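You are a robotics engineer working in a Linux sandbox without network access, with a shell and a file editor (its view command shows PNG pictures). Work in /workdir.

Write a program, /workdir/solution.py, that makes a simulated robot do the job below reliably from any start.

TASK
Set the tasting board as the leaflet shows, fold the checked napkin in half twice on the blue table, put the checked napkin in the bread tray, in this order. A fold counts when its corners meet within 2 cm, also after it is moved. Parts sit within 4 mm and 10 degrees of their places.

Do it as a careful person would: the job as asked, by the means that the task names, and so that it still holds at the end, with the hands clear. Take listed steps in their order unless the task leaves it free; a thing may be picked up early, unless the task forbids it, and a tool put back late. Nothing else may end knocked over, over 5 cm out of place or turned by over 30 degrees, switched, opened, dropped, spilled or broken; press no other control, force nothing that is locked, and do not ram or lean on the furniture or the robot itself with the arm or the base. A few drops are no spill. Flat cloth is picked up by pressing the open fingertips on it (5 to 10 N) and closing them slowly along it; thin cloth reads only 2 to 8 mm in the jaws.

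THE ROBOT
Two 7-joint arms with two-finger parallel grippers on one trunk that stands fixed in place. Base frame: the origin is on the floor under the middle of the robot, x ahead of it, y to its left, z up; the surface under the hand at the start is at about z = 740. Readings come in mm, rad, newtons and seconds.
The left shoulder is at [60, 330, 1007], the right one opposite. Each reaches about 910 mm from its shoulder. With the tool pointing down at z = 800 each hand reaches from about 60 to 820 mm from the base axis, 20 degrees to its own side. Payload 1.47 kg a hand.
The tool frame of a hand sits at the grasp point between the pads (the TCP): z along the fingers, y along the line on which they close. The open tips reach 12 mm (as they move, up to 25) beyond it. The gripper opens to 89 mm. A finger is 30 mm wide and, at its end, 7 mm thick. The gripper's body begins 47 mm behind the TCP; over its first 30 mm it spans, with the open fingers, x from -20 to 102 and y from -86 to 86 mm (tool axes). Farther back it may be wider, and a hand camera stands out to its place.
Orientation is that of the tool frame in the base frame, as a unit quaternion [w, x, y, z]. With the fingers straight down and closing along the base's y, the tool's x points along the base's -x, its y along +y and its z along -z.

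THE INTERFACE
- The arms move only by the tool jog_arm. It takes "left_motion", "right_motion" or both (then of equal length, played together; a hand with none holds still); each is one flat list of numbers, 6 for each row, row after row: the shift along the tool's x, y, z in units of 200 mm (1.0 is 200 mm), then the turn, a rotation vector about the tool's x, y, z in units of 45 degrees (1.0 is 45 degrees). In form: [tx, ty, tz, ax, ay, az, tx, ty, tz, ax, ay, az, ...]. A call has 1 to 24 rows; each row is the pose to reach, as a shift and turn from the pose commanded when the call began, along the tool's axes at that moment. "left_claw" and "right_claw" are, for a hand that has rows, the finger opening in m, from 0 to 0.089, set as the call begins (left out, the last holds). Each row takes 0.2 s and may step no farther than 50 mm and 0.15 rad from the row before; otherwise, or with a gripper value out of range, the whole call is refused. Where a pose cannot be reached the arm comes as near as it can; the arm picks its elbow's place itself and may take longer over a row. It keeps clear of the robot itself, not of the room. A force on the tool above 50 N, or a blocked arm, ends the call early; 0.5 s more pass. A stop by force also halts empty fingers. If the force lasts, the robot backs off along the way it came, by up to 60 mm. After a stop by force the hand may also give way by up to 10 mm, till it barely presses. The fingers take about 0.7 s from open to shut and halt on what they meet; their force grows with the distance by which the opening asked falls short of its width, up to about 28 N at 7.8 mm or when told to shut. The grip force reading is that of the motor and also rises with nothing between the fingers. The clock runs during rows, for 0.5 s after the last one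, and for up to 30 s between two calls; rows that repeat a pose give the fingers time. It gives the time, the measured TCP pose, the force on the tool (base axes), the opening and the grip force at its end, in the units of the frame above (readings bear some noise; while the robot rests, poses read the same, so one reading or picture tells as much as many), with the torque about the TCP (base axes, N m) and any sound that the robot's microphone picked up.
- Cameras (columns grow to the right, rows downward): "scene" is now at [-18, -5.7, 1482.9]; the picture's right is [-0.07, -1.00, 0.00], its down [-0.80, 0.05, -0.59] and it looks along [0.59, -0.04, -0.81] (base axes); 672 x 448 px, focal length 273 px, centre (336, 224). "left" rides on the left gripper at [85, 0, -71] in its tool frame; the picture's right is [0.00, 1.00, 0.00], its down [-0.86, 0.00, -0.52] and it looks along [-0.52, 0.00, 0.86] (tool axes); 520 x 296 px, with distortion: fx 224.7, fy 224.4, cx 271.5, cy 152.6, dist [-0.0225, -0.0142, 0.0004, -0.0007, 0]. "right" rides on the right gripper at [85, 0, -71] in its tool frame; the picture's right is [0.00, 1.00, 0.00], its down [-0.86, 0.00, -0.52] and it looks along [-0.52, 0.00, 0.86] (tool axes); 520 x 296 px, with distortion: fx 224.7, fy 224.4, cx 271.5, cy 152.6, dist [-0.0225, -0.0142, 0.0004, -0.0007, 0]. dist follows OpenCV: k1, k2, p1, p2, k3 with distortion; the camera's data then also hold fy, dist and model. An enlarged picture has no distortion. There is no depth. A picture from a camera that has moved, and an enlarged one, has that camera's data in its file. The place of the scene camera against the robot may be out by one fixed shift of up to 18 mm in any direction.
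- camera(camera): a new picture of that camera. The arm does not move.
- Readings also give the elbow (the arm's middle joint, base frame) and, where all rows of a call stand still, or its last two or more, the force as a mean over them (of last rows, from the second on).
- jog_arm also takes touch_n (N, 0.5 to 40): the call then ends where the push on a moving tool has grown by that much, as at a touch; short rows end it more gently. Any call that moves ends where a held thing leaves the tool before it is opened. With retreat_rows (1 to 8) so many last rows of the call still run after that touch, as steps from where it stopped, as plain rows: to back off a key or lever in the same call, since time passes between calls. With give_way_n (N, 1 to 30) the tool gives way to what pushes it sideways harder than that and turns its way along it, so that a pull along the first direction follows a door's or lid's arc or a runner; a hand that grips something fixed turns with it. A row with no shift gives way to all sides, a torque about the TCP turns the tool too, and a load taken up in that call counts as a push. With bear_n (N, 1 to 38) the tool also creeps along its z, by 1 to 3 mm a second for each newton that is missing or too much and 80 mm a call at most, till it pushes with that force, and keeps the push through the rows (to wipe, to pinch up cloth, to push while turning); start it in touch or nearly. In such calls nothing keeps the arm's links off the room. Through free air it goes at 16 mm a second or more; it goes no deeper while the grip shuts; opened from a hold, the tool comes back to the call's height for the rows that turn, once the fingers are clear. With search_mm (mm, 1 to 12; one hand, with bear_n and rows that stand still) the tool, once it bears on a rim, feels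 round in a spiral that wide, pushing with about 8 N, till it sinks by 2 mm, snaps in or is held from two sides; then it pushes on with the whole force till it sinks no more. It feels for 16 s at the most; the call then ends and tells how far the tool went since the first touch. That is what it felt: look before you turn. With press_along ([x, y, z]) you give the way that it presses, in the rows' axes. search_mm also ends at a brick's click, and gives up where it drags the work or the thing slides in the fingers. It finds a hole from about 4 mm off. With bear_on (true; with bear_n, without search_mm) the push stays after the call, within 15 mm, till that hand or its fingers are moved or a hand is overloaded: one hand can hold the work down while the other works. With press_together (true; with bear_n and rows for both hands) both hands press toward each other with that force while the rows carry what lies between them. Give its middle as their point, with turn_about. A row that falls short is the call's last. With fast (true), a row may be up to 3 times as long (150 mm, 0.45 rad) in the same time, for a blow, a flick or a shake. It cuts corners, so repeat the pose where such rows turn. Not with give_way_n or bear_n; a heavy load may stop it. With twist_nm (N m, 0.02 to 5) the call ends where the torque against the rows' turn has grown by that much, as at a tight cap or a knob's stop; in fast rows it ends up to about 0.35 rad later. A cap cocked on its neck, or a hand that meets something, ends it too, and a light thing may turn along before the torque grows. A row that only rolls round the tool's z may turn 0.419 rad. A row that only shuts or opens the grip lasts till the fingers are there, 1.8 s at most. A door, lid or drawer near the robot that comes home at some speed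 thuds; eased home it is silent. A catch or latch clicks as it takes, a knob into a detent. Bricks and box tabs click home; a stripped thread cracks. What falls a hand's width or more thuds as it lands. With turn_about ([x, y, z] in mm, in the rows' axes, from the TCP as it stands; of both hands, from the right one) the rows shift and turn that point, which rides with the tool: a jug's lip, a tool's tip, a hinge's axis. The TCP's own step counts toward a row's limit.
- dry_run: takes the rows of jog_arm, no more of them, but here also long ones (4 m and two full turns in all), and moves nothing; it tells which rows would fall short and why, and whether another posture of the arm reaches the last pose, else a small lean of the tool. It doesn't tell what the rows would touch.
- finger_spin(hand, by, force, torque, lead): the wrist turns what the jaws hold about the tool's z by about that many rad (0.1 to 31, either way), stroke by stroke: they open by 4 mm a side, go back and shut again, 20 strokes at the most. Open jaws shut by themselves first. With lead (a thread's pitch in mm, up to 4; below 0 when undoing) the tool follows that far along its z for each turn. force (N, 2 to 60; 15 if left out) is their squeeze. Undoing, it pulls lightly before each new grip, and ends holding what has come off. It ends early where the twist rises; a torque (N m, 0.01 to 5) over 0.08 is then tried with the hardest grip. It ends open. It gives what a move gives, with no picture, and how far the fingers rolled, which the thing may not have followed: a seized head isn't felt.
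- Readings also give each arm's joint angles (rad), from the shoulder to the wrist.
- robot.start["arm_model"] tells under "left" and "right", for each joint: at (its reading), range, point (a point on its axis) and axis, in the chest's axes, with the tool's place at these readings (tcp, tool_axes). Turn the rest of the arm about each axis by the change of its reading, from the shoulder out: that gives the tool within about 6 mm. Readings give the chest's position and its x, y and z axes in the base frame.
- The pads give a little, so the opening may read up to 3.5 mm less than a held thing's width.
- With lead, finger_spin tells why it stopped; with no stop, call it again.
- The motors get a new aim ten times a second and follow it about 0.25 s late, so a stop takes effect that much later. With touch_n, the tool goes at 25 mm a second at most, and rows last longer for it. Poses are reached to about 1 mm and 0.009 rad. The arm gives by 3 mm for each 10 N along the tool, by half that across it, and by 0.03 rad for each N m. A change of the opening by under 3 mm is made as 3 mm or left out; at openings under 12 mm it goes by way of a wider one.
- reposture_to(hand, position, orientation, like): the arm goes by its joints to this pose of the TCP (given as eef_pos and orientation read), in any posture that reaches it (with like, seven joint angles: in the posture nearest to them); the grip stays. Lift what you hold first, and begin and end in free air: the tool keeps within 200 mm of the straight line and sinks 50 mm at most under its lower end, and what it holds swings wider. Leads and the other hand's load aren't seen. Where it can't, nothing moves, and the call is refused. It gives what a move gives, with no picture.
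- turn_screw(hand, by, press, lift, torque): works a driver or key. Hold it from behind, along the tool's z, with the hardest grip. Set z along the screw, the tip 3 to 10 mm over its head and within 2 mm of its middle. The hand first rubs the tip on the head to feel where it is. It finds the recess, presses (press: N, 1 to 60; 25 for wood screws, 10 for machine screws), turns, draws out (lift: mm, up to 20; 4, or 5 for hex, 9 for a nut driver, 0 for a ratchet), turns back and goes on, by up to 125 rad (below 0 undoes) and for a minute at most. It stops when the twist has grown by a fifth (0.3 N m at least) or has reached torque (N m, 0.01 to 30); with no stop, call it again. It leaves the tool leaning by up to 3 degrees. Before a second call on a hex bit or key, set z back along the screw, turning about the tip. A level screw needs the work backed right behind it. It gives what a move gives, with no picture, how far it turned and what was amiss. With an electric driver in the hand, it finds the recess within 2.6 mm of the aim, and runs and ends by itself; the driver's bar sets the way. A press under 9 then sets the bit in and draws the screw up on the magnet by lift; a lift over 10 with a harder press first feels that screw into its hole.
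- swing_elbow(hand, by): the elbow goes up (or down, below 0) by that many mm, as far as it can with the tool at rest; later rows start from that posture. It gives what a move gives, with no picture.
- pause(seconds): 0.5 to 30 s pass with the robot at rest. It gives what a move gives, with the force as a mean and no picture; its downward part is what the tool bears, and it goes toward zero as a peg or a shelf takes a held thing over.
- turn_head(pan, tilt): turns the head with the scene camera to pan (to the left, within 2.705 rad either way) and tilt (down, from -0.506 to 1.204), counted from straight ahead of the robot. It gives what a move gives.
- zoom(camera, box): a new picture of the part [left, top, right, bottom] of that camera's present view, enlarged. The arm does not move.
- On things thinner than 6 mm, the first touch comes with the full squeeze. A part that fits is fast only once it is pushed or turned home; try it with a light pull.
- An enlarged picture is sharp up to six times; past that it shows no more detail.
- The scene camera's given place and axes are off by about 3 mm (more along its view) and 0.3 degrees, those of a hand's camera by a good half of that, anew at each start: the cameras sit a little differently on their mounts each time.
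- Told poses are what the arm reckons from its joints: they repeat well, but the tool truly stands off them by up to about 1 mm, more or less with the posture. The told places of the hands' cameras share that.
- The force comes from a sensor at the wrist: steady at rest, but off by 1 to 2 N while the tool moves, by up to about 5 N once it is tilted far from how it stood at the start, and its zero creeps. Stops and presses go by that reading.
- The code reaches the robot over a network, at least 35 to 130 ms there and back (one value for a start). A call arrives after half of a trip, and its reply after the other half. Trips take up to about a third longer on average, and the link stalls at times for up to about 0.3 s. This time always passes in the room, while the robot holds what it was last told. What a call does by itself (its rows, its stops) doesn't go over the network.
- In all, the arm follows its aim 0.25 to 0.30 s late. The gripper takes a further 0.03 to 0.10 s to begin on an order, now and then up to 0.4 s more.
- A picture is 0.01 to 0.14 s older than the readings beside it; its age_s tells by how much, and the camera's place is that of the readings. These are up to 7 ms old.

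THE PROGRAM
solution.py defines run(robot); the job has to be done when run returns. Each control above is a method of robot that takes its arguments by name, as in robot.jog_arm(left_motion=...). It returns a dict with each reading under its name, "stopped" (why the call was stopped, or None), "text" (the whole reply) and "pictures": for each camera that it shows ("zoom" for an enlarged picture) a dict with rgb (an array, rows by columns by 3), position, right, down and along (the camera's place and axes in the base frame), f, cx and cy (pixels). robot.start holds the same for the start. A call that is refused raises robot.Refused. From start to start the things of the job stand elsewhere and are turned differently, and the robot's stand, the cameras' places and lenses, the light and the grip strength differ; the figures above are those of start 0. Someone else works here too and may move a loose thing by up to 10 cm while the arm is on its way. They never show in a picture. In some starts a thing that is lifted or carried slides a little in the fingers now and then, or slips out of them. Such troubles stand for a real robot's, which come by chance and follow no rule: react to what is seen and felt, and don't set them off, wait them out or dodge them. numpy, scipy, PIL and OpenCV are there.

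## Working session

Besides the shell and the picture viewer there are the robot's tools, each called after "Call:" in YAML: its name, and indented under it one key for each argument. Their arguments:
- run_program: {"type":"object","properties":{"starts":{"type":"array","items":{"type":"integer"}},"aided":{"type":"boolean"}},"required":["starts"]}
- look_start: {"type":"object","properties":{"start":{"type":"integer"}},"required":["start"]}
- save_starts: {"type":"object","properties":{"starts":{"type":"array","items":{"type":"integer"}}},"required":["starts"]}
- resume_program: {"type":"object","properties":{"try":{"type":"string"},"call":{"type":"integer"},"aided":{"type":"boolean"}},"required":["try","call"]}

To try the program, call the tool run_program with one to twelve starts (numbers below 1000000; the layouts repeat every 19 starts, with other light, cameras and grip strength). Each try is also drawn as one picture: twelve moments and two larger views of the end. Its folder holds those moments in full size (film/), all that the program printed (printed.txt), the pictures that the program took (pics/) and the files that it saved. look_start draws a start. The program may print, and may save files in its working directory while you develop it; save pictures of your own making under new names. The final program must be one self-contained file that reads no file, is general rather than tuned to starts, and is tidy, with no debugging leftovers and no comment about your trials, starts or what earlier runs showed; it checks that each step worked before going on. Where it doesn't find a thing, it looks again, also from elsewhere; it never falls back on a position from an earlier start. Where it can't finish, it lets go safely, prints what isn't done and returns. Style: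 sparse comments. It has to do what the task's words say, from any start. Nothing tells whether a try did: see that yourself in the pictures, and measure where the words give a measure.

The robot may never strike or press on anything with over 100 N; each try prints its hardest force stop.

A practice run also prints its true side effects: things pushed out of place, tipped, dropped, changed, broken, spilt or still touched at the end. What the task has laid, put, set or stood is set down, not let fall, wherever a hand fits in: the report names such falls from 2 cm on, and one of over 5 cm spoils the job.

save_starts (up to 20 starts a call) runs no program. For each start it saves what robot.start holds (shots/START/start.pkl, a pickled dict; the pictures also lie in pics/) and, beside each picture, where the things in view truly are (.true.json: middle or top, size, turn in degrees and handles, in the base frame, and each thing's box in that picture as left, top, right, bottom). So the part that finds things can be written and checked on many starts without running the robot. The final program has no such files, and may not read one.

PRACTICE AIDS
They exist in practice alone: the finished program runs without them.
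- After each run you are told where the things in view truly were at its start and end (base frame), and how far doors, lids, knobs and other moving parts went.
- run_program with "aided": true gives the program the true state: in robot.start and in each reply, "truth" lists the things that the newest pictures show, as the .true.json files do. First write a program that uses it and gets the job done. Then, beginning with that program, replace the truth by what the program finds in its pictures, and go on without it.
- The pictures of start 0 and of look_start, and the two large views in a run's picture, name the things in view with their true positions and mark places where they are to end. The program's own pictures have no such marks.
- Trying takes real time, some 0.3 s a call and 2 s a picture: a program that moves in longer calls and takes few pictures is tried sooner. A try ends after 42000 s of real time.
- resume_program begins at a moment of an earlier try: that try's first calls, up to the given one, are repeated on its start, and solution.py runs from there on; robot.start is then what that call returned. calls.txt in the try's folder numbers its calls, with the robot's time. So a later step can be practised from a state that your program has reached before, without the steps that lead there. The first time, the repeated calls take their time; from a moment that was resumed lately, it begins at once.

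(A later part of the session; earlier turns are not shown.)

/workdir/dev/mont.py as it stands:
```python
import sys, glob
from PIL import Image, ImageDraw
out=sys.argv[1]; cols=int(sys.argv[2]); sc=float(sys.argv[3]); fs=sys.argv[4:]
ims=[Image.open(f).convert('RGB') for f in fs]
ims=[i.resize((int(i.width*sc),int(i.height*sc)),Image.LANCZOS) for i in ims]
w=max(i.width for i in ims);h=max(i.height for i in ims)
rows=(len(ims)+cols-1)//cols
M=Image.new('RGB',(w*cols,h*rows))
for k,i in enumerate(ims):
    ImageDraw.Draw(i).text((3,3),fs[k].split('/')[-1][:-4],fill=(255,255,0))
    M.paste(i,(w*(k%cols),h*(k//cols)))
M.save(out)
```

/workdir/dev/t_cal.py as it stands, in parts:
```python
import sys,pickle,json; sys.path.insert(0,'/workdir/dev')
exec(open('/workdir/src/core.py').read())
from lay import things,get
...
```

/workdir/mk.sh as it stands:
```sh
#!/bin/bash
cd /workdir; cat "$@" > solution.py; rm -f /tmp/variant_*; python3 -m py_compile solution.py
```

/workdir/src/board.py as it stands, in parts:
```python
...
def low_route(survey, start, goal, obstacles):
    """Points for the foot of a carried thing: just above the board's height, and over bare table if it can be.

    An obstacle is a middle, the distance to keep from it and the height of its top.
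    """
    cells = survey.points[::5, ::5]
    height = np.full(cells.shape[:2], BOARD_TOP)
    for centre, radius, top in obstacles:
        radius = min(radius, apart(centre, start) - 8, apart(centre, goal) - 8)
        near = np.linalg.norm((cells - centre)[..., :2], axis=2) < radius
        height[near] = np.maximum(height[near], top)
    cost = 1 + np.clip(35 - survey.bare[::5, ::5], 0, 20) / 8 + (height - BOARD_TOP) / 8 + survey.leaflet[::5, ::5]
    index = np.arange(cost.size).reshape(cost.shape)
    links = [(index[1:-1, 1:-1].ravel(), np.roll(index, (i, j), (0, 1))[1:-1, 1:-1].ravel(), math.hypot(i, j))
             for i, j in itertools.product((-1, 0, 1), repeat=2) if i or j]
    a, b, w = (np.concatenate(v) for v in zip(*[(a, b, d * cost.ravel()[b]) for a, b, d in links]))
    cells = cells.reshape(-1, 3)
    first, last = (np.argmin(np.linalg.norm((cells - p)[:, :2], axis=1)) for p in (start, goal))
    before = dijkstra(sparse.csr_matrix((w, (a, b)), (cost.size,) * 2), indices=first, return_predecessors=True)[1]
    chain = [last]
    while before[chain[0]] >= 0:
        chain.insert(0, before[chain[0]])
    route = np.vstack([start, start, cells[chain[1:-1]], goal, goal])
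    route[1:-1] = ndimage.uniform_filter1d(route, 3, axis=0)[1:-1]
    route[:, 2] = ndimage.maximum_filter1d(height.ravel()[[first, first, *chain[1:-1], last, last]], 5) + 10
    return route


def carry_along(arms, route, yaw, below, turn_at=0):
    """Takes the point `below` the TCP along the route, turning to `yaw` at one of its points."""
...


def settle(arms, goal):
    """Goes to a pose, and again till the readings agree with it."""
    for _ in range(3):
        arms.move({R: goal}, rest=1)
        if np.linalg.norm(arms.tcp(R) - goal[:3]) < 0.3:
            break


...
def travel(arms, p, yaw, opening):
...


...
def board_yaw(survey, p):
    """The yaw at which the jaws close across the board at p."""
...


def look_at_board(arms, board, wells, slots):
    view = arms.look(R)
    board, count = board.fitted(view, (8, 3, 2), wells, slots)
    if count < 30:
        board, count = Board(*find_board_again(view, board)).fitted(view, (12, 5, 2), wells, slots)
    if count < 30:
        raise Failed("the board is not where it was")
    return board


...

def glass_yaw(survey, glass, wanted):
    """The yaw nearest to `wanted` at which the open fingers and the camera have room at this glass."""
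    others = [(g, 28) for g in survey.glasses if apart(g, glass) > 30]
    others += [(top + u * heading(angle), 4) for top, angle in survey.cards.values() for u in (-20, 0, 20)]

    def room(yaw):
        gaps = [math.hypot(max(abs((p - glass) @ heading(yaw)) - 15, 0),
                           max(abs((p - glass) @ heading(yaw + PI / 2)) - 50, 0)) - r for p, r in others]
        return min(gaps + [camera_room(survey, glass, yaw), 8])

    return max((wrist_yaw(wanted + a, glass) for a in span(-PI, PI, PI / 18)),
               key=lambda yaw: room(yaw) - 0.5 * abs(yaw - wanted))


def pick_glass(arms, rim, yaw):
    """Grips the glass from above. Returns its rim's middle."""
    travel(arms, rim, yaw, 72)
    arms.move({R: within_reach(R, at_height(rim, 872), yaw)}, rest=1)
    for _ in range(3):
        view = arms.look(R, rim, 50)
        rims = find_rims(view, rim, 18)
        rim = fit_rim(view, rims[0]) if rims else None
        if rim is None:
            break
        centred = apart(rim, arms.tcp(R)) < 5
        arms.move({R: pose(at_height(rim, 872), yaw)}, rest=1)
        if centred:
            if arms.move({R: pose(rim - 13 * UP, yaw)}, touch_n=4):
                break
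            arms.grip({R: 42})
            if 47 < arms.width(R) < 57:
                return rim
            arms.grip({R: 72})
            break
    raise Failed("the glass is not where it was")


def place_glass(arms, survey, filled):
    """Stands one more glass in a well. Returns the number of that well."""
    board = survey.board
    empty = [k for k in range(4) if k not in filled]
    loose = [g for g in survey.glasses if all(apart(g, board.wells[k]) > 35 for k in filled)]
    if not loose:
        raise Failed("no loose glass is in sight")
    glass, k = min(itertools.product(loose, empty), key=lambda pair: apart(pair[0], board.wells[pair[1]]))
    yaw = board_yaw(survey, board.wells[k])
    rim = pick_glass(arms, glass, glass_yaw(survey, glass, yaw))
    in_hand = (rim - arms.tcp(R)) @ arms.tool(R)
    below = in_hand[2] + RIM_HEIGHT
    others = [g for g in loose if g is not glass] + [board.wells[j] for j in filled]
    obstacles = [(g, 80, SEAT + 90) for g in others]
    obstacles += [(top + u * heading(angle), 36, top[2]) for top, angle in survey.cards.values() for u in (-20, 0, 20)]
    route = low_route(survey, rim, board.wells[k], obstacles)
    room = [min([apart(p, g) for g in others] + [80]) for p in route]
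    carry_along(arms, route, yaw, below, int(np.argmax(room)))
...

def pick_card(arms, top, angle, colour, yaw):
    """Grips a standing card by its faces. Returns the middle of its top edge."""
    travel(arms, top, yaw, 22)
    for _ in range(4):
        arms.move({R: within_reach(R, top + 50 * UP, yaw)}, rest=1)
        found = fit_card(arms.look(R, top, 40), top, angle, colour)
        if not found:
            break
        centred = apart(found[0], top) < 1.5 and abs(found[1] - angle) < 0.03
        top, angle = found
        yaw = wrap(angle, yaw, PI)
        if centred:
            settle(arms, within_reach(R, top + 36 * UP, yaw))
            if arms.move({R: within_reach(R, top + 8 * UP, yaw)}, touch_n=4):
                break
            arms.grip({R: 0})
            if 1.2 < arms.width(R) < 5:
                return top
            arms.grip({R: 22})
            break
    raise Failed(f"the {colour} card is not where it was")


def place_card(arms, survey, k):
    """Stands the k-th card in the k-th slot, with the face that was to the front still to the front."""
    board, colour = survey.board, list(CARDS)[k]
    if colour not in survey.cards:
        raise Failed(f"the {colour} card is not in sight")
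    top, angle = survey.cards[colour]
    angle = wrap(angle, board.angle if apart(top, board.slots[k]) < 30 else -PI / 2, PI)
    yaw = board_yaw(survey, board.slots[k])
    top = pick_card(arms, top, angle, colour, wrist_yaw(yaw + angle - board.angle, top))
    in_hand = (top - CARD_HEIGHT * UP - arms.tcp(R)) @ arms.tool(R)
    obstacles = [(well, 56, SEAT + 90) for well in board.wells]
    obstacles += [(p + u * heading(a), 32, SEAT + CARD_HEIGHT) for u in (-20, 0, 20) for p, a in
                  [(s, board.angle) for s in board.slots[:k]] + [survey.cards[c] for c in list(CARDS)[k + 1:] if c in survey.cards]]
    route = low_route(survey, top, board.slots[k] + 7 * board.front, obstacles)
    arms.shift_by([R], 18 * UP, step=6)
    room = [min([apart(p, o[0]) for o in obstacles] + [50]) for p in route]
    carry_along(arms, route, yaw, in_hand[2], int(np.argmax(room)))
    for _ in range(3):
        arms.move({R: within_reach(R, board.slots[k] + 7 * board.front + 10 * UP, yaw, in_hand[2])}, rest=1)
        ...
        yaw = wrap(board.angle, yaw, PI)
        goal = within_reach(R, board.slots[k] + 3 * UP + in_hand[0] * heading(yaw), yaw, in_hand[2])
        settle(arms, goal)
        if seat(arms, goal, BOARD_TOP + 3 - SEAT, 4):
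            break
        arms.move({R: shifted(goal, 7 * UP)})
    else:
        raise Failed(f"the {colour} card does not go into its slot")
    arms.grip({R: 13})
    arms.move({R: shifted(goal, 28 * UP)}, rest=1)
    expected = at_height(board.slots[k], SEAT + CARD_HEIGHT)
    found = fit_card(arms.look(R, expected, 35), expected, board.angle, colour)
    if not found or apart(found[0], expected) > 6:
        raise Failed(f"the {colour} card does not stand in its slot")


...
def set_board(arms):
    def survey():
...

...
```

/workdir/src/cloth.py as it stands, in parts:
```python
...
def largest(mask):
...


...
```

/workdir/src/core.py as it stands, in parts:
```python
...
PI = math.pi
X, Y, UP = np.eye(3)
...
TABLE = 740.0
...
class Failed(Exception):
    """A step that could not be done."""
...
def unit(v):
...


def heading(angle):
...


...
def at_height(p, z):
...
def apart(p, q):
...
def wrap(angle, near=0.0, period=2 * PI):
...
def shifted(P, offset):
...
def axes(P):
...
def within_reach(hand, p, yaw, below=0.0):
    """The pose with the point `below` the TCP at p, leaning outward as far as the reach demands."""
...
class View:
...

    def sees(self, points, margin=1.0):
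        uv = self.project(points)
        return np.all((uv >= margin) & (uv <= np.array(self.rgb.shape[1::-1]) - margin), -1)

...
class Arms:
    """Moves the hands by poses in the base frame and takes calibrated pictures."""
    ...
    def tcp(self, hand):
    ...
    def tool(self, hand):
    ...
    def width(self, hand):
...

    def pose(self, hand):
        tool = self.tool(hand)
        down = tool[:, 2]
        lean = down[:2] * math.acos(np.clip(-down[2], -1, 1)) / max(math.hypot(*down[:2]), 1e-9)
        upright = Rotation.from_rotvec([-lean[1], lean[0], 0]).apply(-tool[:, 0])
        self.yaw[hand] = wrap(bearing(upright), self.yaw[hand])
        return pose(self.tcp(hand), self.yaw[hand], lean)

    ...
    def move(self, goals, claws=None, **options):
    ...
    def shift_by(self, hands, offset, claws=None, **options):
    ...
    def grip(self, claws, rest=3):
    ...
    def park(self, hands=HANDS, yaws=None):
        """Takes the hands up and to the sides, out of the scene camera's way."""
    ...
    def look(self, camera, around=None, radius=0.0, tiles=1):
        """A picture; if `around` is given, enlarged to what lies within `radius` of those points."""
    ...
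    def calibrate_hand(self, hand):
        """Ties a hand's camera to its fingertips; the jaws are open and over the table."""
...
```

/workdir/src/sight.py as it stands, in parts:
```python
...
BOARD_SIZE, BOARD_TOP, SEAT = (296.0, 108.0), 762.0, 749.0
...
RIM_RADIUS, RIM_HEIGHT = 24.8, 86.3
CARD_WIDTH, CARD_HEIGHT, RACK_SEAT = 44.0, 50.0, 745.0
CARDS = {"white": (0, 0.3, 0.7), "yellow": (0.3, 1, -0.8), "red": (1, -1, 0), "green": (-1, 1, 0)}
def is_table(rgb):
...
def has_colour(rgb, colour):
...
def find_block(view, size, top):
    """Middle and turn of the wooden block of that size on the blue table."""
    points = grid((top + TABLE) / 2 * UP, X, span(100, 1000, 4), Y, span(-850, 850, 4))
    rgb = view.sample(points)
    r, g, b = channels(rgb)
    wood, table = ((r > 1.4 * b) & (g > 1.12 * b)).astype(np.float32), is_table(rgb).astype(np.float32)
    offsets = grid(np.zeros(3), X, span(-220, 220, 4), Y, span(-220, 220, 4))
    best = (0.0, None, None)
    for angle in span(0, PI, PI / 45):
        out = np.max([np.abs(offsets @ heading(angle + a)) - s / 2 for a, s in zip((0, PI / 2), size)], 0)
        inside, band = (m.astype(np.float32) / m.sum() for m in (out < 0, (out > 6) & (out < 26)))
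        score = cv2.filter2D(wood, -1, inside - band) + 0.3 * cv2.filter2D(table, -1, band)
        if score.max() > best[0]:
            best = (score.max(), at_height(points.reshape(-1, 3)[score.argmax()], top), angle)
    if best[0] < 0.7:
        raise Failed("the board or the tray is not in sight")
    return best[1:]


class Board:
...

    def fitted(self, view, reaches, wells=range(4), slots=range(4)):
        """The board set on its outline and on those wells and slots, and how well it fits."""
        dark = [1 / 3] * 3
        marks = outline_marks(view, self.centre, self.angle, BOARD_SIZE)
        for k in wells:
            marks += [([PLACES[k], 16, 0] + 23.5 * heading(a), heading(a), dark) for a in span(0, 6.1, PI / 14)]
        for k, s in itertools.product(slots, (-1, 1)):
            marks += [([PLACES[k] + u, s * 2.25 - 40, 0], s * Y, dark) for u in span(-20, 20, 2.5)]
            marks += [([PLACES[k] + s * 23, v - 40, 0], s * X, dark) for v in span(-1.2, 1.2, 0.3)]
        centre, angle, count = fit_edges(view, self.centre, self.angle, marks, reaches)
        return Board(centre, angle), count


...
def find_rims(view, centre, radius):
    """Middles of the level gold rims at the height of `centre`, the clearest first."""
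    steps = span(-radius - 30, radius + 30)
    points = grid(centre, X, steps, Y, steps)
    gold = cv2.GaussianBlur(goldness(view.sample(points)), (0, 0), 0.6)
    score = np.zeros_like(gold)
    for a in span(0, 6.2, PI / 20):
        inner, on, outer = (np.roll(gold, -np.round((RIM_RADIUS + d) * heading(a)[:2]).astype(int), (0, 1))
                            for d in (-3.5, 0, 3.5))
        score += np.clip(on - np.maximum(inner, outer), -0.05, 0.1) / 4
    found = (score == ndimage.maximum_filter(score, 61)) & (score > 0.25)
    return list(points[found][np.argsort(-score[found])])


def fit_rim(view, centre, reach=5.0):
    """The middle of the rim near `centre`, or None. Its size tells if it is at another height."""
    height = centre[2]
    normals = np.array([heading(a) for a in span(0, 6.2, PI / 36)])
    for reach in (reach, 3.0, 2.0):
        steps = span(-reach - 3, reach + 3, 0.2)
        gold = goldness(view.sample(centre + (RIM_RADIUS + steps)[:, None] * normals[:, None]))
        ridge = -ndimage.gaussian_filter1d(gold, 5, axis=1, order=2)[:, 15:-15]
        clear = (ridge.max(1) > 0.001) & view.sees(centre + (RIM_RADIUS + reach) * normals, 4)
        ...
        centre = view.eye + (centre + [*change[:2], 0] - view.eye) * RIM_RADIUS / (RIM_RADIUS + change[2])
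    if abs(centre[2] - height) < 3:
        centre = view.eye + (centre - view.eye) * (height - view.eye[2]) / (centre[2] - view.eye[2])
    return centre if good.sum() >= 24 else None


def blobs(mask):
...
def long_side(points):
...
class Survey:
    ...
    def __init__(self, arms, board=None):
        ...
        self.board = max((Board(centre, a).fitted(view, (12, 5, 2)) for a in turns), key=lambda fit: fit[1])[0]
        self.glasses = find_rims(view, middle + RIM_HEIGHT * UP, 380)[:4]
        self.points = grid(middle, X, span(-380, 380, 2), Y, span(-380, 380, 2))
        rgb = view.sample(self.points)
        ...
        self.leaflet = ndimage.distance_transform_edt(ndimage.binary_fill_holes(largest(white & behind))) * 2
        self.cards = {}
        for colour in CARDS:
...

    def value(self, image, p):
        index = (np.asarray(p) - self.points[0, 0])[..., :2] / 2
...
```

View /workdir/pics/m.png

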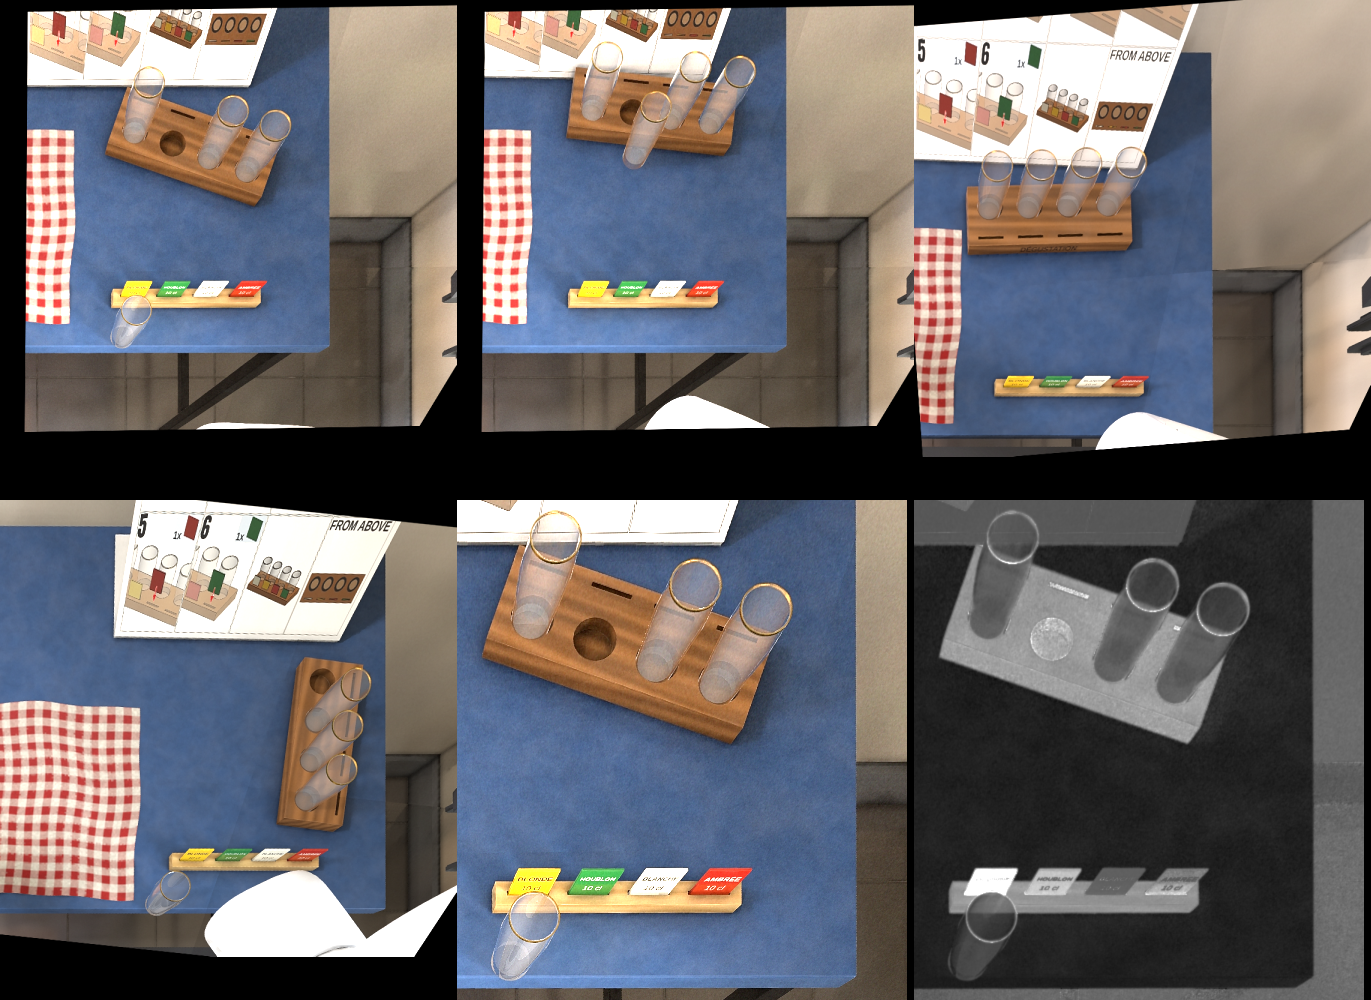

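```bash
cd /workdir && python3 - <<'E'
s=open('src/sight.py').read()
s=s.replace('''    found = (score == ndimage.maximum_filter(score, 61)) & (score > 0.25)
    return list(points[found][np.argsort(-score[found])])''','''    score = cv2.GaussianBlur(score, (0, 0), 0.5)[30:-30, 30:-30]
    points, rims = points[30:-30, 30:-30], []
    while score.max() > 0.25:
        rims.append((score.max(), points.reshape(-1, 3)[score.argmax()]))
        score[np.linalg.norm(points - rims[-1][1], axis=2) < 35] = 0
    return rims''')
s=s.replace('"""Middles of the level gold rims at the height of `centre`, the clearest first."""','"""Clearness and middle of the level gold rims at the height of `centre`, the clearest first."""')
s=s.replace('wood, table = ((r > 1.4 * b) & (g > 1.12 * b))','wood, table = ((r > 1.3 * b) & (g > 1.08 * b) & (r < 2.2 * g))').replace('if best[0] < 0.7:','if best[0] < 0.55:')
s=s.replace('''        self.glasses = find_rims(view, middle + RIM_HEIGHT * UP, 380)[:4]
''','''        self.glasses = []
        for _, rim in find_rims(view, middle + RIM_HEIGHT * UP, 380)[:4]:
            raised = view.at_height(rim, SEAT + RIM_HEIGHT)
            self.glasses.append(raised if self.board.distance(raised) < 0 else rim)
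''')
s=s.replace('''    def fitted(self, view''','''    def distance(self, p):
        """How far p is outside the board's outline."""
        return max(abs((p - self.centre) @ a) - s / 2 for a, s in zip((self.along, self.front), BOARD_SIZE))

    def fitted(self, view''')
s=s.replace('''centre = view.eye + (centre - view.eye) * (height - view.eye[2]) / (centre[2] - view.eye[2])''','centre = view.at_height(centre, height)')
s=s.replace('''def fit_rim(view, centre, reach=5.0):''','''def fit_rim(view, centre, reach=5.0, tolerance=3.0):''').replace('if abs(centre[2] - height) < 3:','if abs(centre[2] - height) < tolerance:')
old=s[s.index('        self.cards = {}'):s.index('    def value')]
new='''        table = np.zeros(white.shape, np.uint8)
        blue = largest(ndimage.binary_opening(is_table(rgb), iterations=2))
        cv2.fillConvexPoly(table, cv2.convexHull(cv2.findNonZero(blue.astype(np.uint8))), 1)
        self.cards = {}
        for colour in CARDS:
            mask = ndimage.binary_closing(has_colour(rgb, colour) & ~napkin & (self.leaflet == 0), iterations=2)
            patches = [m for m in blobs(ndimage.binary_opening(mask, iterations=2)) if m.sum() < 800 and table[m].all()]
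            if patches:
                patch = self.points[max(patches, key=np.sum)]
                place = view.at_height(patch.mean(0), RACK_SEAT + 33)
                self.cards[colour] = (at_height(place, RACK_SEAT + CARD_HEIGHT), long_side(patch))

'''
s=s.replace(old,new)
open('src/sight.py','w').write(s)

c=open('src/core.py').read()
c=c.replace('''    def sees(self''','''    def at_height(self, p, z):
        """The point at height z that is seen in the same direction as p."""
        return self.eye + (p - self.eye) * (z - self.eye[2]) / (p[2] - self.eye[2])

    def sees(self''')
c=c.replace('''    def pose(self, hand):''','''    def torque(self, hand):
        return np.array(self.last[hand + "_ft_torque"], float) * 1000

    def pose(self, hand):''')
open('src/core.py','w').write(c)

b=open('src/board.py').read()
b=b.replace('last, last]], 5) + 10','last, last]], 5) + 14')
old=b[b.index('def look_at_board'):b.index('def glass_yaw')]
new='''def refit_board(view, board, wells, slots):
    board, count = board.fitted(view, (8, 3, 2), wells, slots)
    if count < 30:
        raise Failed("the board is not where it was")
    return board


def press_down(arms, goal, depth, below):
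    """Lowers what is held from `goal` till it bears. Returns the depth still missing and where it bears."""
    settle(arms, goal)
    force, torque = arms.force(R), arms.torque(R)
    arms.move({R: shifted(goal, (depth + 8) * axes(goal)[:, 2])}, touch_n=2.5, step=4)
    arms.move({R: arms.pose(R)}, rest=4, bear_n=4)
    force, torque = arms.force(R) - force, arms.torque(R) - torque
    contact = (np.cross(UP, torque) - below * at_height(force, 0)) / max(force[2], 1)
    return depth - (goal[2] - arms.tcp(R)[2]), contact


def back_up(arms, z):
    arms.move({R: shifted(arms.pose(R), (z - arms.tcp(R)[2]) * UP)}, step=6)


'''
b=b.replace(old,new)
old=b[b.index('def pick_glass'):b.index('def pick_card')]
new='''def pick_glass(arms, rim, yaw):
    """Grips the glass from above. Returns its rim's middle."""
    travel(arms, rim, yaw, 72)
    for _ in range(3):
        arms.move({R: within_reach(R, rim + 50 * UP, yaw)}, rest=1)
        view = arms.look(R, rim, 50)
        rims = [r for z in (TABLE, SEAT, BOARD_TOP) for r in find_rims(view, at_height(rim, z + RIM_HEIGHT), 20)]
        rim = fit_rim(view, max(rims, key=lambda r: r[0])[1]) if rims else None
        if rim is None:
            break
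        if apart(rim, arms.tcp(R)) < 5:
            arms.move({R: within_reach(R, rim + 30 * UP, yaw)})
            if arms.move({R: within_reach(R, rim - 5 * UP, yaw)}, touch_n=4):
                break
            arms.grip({R: 42})
            if 46 < arms.width(R) < 57:
                return rim
            arms.grip({R: 72})
            break
    raise Failed("the glass is not where it was")


def rim_in_hand(arms, view, expected):
    """The middle of the held glass's rim in tool axes."""
    for slid in (0, 8, 16):
        rim = fit_rim(view, arms.tcp(R) + arms.tool(R) @ (expected + slid * UP), 7, 0)
        if rim is not None and arms.width(R) > 46:
            return (rim - arms.tcp(R)) @ arms.tool(R)
    raise Failed("the glass is not in the hand")


def place_glass(arms, survey, filled):
    """Stands one more glass in a well. Returns the number of that well."""
    board = survey.board
    empty = [k for k in range(4) if k not in filled]
    loose = [g for g in survey.glasses if all(apart(g, board.wells[k]) > 35 for k in filled)]
    if not loose:
        raise Failed("no loose glass is in sight")
    glass, k = min(itertools.product(loose, empty), key=lambda pair: apart(pair[0], board.wells[pair[1]]))
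    yaw = board_yaw(survey, board.wells[k])
    rim = pick_glass(arms, glass, glass_yaw(survey, glass, yaw))
    gripped = (rim - arms.tcp(R)) @ arms.tool(R)
    first_seen = rim_in_hand(arms, arms.look(R), gripped)
    others = [g for g in loose if g is not glass] + [board.wells[j] for j in filled]
    obstacles = [(g, 80, SEAT + 90) for g in others]
    obstacles += [(top + u * heading(angle), 36, top[2]) for top, angle in survey.cards.values() for u in (-20, 0, 20)]
    route = low_route(survey, rim, board.wells[k], obstacles)
    edge = max(1, int(np.argmax([board.distance(p) < 45 for p in route])))
    held = gripped
    for leg in (route[:edge], route[edge:]):
        room = [min([apart(p, g) for g in others] + [80]) for p in leg]
        carry_along(arms, leg, yaw, held[2] + RIM_HEIGHT, int(np.argmax(room)))
        arms.shift_by([R], [0, 0, 0])
        view = arms.look(R)
        held = gripped + rim_in_hand(arms, view, first_seen) - first_seen
        board = refit_board(view, board, empty, range(4))
    below = held[2] + RIM_HEIGHT
    goal = within_reach(R, board.wells[k] + 4 * UP + held[0] * heading(yaw), wrap(board.angle, yaw, PI), below)
    for _ in range(6):
        missing, contact = press_down(arms, goal, BOARD_TOP + 4 - SEAT, below)
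        if missing < 2:
            break
        back_up(arms, goal[2])
        goal = shifted(goal, -unit(contact) * (1.5 if missing < 8 else 2.5))
    else:
        if press_down(arms, goal, BOARD_TOP + 4 - SEAT, below)[0] > 8:
            back_up(arms, goal[2] + 10)
            carry_along(arms, route[edge - 1:][::-1], yaw, below)
            raise Failed("the glass does not go into its well")
    arms.grip({R: 66})
    arms.move({R: shifted(goal, 45 * UP)}, rest=1)
    expected = at_height(board.wells[k], SEAT + RIM_HEIGHT)
    rim = fit_rim(arms.look(R, expected, 40), expected, 7, 5)
    if rim is None or np.linalg.norm(rim - expected) > 4.5:
        raise Failed("the glass does not stand in its well")
    return k


'''
b=b.replace(old,new)
old=b[b.index('    for _ in range(3):\n        arms.move({R: within_reach(R, board.slots[k] + 7'):b.index('    arms.grip({R: 13})')]
new='''    try:
        arms.move({R: within_reach(R, board.slots[k] + 7 * board.front + 12 * UP, yaw, in_hand[2])}, rest=1)
        board = refit_board(arms.look(R), board, [], range(k, 4))
        yaw = wrap(board.angle, yaw, PI)
        goal = within_reach(R, board.slots[k] + 3 * UP + in_hand[0] * heading(yaw), yaw, in_hand[2])
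        slot_in(arms, goal, BOARD_TOP + 3 - SEAT, in_hand[2])
    except Failed:
        if arms.width(R) > 1.2:
            carry_along(arms, route[::-1], home[3], in_hand[2], len(route) - 1 - int(np.argmax(room)))
            slot_in(arms, shifted(home, 17 * UP), 17, in_hand[2])
            arms.grip({R: 22})
        raise
'''
b=b.replace(old,new)
b=b.replace('''    in_hand = (top - CARD_HEIGHT * UP - arms.tcp(R)) @ arms.tool(R)
''','''    home, in_hand = arms.pose(R), (top - CARD_HEIGHT * UP - arms.tcp(R)) @ arms.tool(R)
''')
b=b.replace('''def place_card(''','''def slot_in(arms, goal, depth, below):
    """Lowers the held card into the slot under it, feeling for the slot if it bears on the rim."""
    along, across = heading(goal[3]), heading(goal[3] + PI / 2)
    for offset in (0, 0.9, -0.9, 0, 1.8, -1.8, 0.9, -0.9):
        missing, contact = press_down(arms, shifted(goal, offset * across), depth, below)
        if missing < 5:
            return
        back_up(arms, goal[2])
        if abs(contact @ along) > 12:
            goal = shifted(goal, -np.sign(contact @ along) * along)
    raise Failed("the card does not go into its slot")


def place_card(''')
open('src/board.py','w').write(b)
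E
cat > dev/m_board.py <<'E'


_pd = press_down
def press_down(arms, goal, depth, below):
    m, c = _pd(arms, goal, depth, below)
    print(f'[{m:.1f} {c[0]:.0f},{c[1]:.0f}]', end=''); return m, c
_rh = rim_in_hand
def rim_in_hand(arms, view, e):
    r = _rh(arms, view, e)
    if np.abs(r - e).max() > 1.5: print('rim', (r - e).round(1), end='')
    return r
def run(robot):
    arms = Arms(robot)
    try:
        arms.calibrate_hand(R); arms.park(['left'])
        if abs(robot.start['right_eef_pos'][0]) > 0:
            for p in ([480,-560,1100],[560,-420,1150],[300,-780,1000],[260,-600,960]):
                arms.move({R: pose(p, 1.5*PI)}); arms.look('scene'); print(np.round(arms.last['right_joint angles'][:3],1), end='')
        set_board(arms); arms.park([R]); print('DONE')
    except (Failed, robot.Refused) as e: print('FAILED', e)
E
./mk.sh src/core.py src/cloth.py src/sight.py src/board.py dev/m_board.py
```

```text
(no output)
```

Call:
run_program:
  starts: [6,13,17]

```text
start 6: the program ran to its end; ended at 188 s after 140 calls; force stops 0; side effects: none; picture: runs/057_start6/film.png
truly, at the start (base frame, mm): beer tasting board middle [534.0, -564.0, 751.0], turned -7.0 degrees; tasting glass middle [562.0, -429.0, 784.0], turned 4.0 degrees; wheat beer card middle [320.0, -458.0, 770.0], turned -90.0 degrees; tasting glass middle [243.0, -266.0, 784.0], turned -96.0 degrees; pale beer card middle [320.0, -326.0, 770.0], turned -90.0 degrees; tasting glass middle [271.0, -533.0, 784.0], turned 89.0 degrees; amber beer card middle [320.0, -524.0, 770.0], turned -90.0 degrees; tasting glass middle [387.0, -284.0, 784.0], turned -137.0 degrees; hoppy beer card middle [320.0, -392.0, 770.0], turned -90.0 degrees; checked napkin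 middle [438.0, -51.0, 740.0], its own corners [[256.0, 139.0, 741.0], [251.0, -223.0, 741.0], [611.0, -235.0, 741.0], [616.0, 128.0, 741.0]], 100% lying open; blue table top [595.0, -80.0, 740.0], turned -90.0 degrees; bread tray top [493.0, 343.0, 745.0], turned -83.0 degrees; bread tray middle [493.0, 343.0, 755.0], turned -83.0 degrees
truly, at the end (base frame, mm): beer tasting board middle [534.0, -564.0, 751.0], turned -7.0 degrees; tasting glass middle [573.0, -553.0, 793.0], turned 4.0 degrees; wheat beer card middle [320.0, -458.0, 770.0], turned -90.0 degrees; tasting glass middle [645.0, -562.0, 793.0], turned -96.0 degrees; pale beer card middle [320.0, -326.0, 770.0], turned -90.0 degrees; tasting glass middle [431.0, -535.0, 793.0], turned 91.0 degrees; amber beer card middle [320.0, -524.0, 770.0], turned -90.0 degrees; tasting glass middle [501.0, -544.0, 793.0], turned -137.0 degrees; hoppy beer card middle [320.0, -392.0, 770.0], turned -90.0 degrees; checked napkin middle [438.0, -51.0, 740.0], its own corners [[256.0, 139.0, 741.0], [251.0, -223.0, 741.0], [611.0, -235.0, 741.0], [616.0, 128.0, 741.0]], 100% lying open; blue table top [595.0, -80.0, 740.0], turned -90.0 degrees; bread tray top [493.0, 343.0, 745.0], turned -83.0 degrees; bread tray middle [493.0, 343.0, 755.0], turned -83.0 degrees; domed lid middle [570.0, 785.0, 748.0], turned -90.0 degrees; leaflet middle [834.0, -398.0, 873.0], turned -91.0 degrees
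[-0.5  0.  -0. ][-0.3  0.2  0.1][-0.7  0.1 -0.4][-0.7 -0.5 -0.2][0.6 22,-21][0.1 22,11][1.3 11,-22][-0.4 25,11]the right arm does not reach [ 429. -541.  845.]; trying again
FAILED the right arm does not reach [ 431. -544.  915.]

start 13: the program ran to its end; ended at 260 s after 197 calls; force stops 0; side effects: beer card0 on the floor; taster1 broken; taster0 is still touched; picture: runs/057_start13/film.png
truly, at the start (base frame, mm): beer tasting board middle [720.0, -357.0, 751.0], turned 90.0 degrees; tasting glass middle [601.0, -241.0, 784.0], turned 94.0 degrees; wheat beer card middle [420.0, -308.0, 770.0], turned -90.0 degrees; tasting glass middle [556.0, -419.0, 784.0], turned 150.0 degrees; pale beer card middle [420.0, -175.0, 770.0], turned -90.0 degrees; tasting glass middle [369.0, -139.0, 784.0], turned 109.0 degrees; amber beer card middle [420.0, -374.0, 770.0], turned -90.0 degrees; tasting glass middle [541.0, -335.0, 784.0], turned 166.0 degrees; hoppy beer card middle [420.0, -242.0, 770.0], turned -90.0 degrees; checked napkin middle [585.0, 50.0, 740.0], its own corners [[402.0, 240.0, 741.0], [399.0, -123.0, 741.0], [759.0, -133.0, 741.0], [762.0, 230.0, 741.0]], 100% lying open; blue table top [695.0, 70.0, 740.0], turned -90.0 degrees; bread tray top [612.0, 435.0, 745.0], turned -103.0 degrees
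truly, at the end (base frame, mm): beer tasting board middle [721.0, -357.0, 751.0], turned 90.0 degrees; tasting glass middle [706.0, -248.0, 793.0], turned 93.0 degrees; wheat beer card middle [443.0, -444.0, 1.0], turned -169.0 degrees; tasting glass middle [-9601.0, 3346.0, -59956.0], turned -171.0 degrees; pale beer card middle [420.0, -175.0, 770.0], turned -90.0 degrees; tasting glass middle [706.0, -463.0, 793.0], turned 108.0 degrees; amber beer card middle [420.0, -374.0, 770.0], turned -90.0 degrees; tasting glass middle [706.0, -320.0, 793.0], turned 165.0 degrees; hoppy beer card middle [420.0, -242.0, 770.0], turned -90.0 degrees; checked napkin middle [585.0, 50.0, 740.0], its own corners [[402.0, 240.0, 741.0], [399.0, -123.0, 741.0], [759.0, -133.0, 741.0], [762.0, 230.0, 741.0]], 100% lying open; blue table top [695.0, 70.0, 740.0], turned -90.0 degrees; bread tray top [612.0, 435.0, 745.0], turned -103.0 degrees; leaflet middle [901.0, -295.0, 873.0], turned -87.0 degrees; bread tray middle [612.0, 435.0, 755.0], turned -103.0 degrees
[ 1.2 -0.3 -1.5][ 2.  -0.4 -1.8][ 0.8 -0.6 -1.6][ 0.2 -0.8 -0.9][1.2 11,16][0.3 4,-13][-0.2 7,-48]the board is not where it was; trying again
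[-0.8 17,0][-16.8 -16,83]the white card does not stand in its slot; trying again
the right arm does not reach [ 694. -244.  845.]; trying again
FAILED an arm was stopped: stopped in row 1 (right hand): the held thing left the tool; the commanded pose is now the measured one

start 17: the program ran to its end; ended at 224 s after 184 calls; force stops 0; side effects: none; picture: runs/057_start17/film.png
truly, at the start (base frame, mm): beer tasting board middle [696.0, -337.0, 751.0], turned 71.0 degrees; tasting glass middle [493.0, -179.0, 784.0], turned -18.0 degrees; wheat beer card middle [420.0, -358.0, 770.0], turned -90.0 degrees; tasting glass middle [534.0, -323.0, 784.0], turned -154.0 degrees; pale beer card middle [420.0, -225.0, 770.0], turned -90.0 degrees; tasting glass middle [474.0, -523.0, 784.0], turned 129.0 degrees; amber beer card middle [420.0, -424.0, 770.0], turned -90.0 degrees; tasting glass middle [352.0, -210.0, 784.0], turned -144.0 degrees; hoppy beer card middle [420.0, -292.0, 770.0], turned -90.0 degrees; checked napkin middle [563.0, 62.0, 740.0], its own corners [[379.0, 250.0, 741.0], [378.0, -112.0, 741.0], [738.0, -120.0, 741.0], [739.0, 243.0, 741.0]], 100% lying open; blue table top [695.0, 20.0, 740.0], turned -90.0 degrees; bread tray top [591.0, 406.0, 745.0], turned -87.0 degrees
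truly, at the end (base frame, mm): beer tasting board middle [696.0, -337.0, 751.0], turned 71.0 degrees; tasting glass middle [717.0, -228.0, 793.0], turned -13.0 degrees; wheat beer card middle [420.0, -358.0, 770.0], turned -90.0 degrees; tasting glass middle [668.0, -365.0, 793.0], turned -153.0 degrees; pale beer card middle [420.0, -225.0, 770.0], turned -90.0 degrees; tasting glass middle [645.0, -432.0, 793.0], turned 128.0 degrees; amber beer card middle [420.0, -424.0, 770.0], turned -90.0 degrees; tasting glass middle [692.0, -298.0, 793.0], turned -144.0 degrees; hoppy beer card middle [420.0, -292.0, 770.0], turned -90.0 degrees; checked napkin middle [563.0, 62.0, 740.0], its own corners [[379.0, 250.0, 741.0], [378.0, -112.0, 741.0], [738.0, -120.0, 741.0], [739.0, 243.0, 741.0]], 100% lying open; blue table top [695.0, 20.0, 740.0], turned -90.0 degrees; bread tray top [591.0, 406.0, 745.0], turned -87.0 degrees; leaflet middle [914.0, -237.0, 873.0], turned -90.0 degrees; bread tray middle [591.0, 406.0, 755.0], turned -87.0 degrees
[ 0.7  0.  -1.2][ 0.7  0.3 -1.1][ 0.9 -0.4 -1.7][ 0.  -0.7 -0.8][-0.0 5,-8]the glass is not where it was; trying again
[-0.1 -14,14]rim [-0.6  0.4  3.1]rim [-0.3 -0.1  3. ][0.1 11,17]rim [ 2.5 -0.8 -2.2]rim [-1.9  0.6  2.4]rim [-2.   0.5  2.2][2.0 19,41]the white card is not where it was; trying again
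the white card is not where it was; trying again
the white card is not where it was; trying again
the white card is not where it was; giving up
FAILED the white card is not where it was
```

```bash
cd /workdir && P=runs/057_start13; tail -42 $P/calls.txt | tr '\n' ';' | sed 's/ s jog_arm//g'; ls $P/pics | grep png | tail -22 | tr '\n' ' ' | sed 's/.png//g'; python3 dev/mont.py pics/m.png 4 0.5 $(ls $P/pics/*scene.png | sed -n 2,5p) $(ls runs/057_start6/pics/*scene.png | sed -n 2,5p) $P/film/{08,09,10,11}*.png $(ls $P/pics/*right.png | tail -2) runs/057_start6/film/11*.png $(ls runs/057_start17/pics/*zoom.png | tail -1)
```

```text
156 205.1;157 205.2 s zoom;158 208.4;159 208.5 s zoom;160 208.6 s zoom;161 208.7 s zoom;162 208.8 s zoom;163 210.3;164 213.6;165 215.6;166 215.7 s zoom;167 216.7;168 216.7 s zoom;169 217.8;170 218.8;171 219.8;172 221.5;173 223.4;174 224.6;175 230.0;176 235.0;177 236.1;178 236.1 s camera;179 237.2;180 238.2;181 239.2;182 241.2;183 242.9;184 244.5;185 245.7;186 245.8 s zoom;187 246.6;188 247.6;189 251.1;190 251.1 s zoom;191 251.2 s zoom;192 251.3 s zoom;193 251.4 s zoom;194 252.9;195 256.6;196 258.6;197 259.7;151_zoom 152_zoom 153_zoom 154_zoom 159_zoom 161_zoom 166_right 171_right 174_right 183_zoom 185_zoom 186_zoom 187_zoom 188_zoom 193_zoom 195_zoom 206_right 215_zoom 219_zoom 220_zoom 221_zoom 222_zoom 
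```

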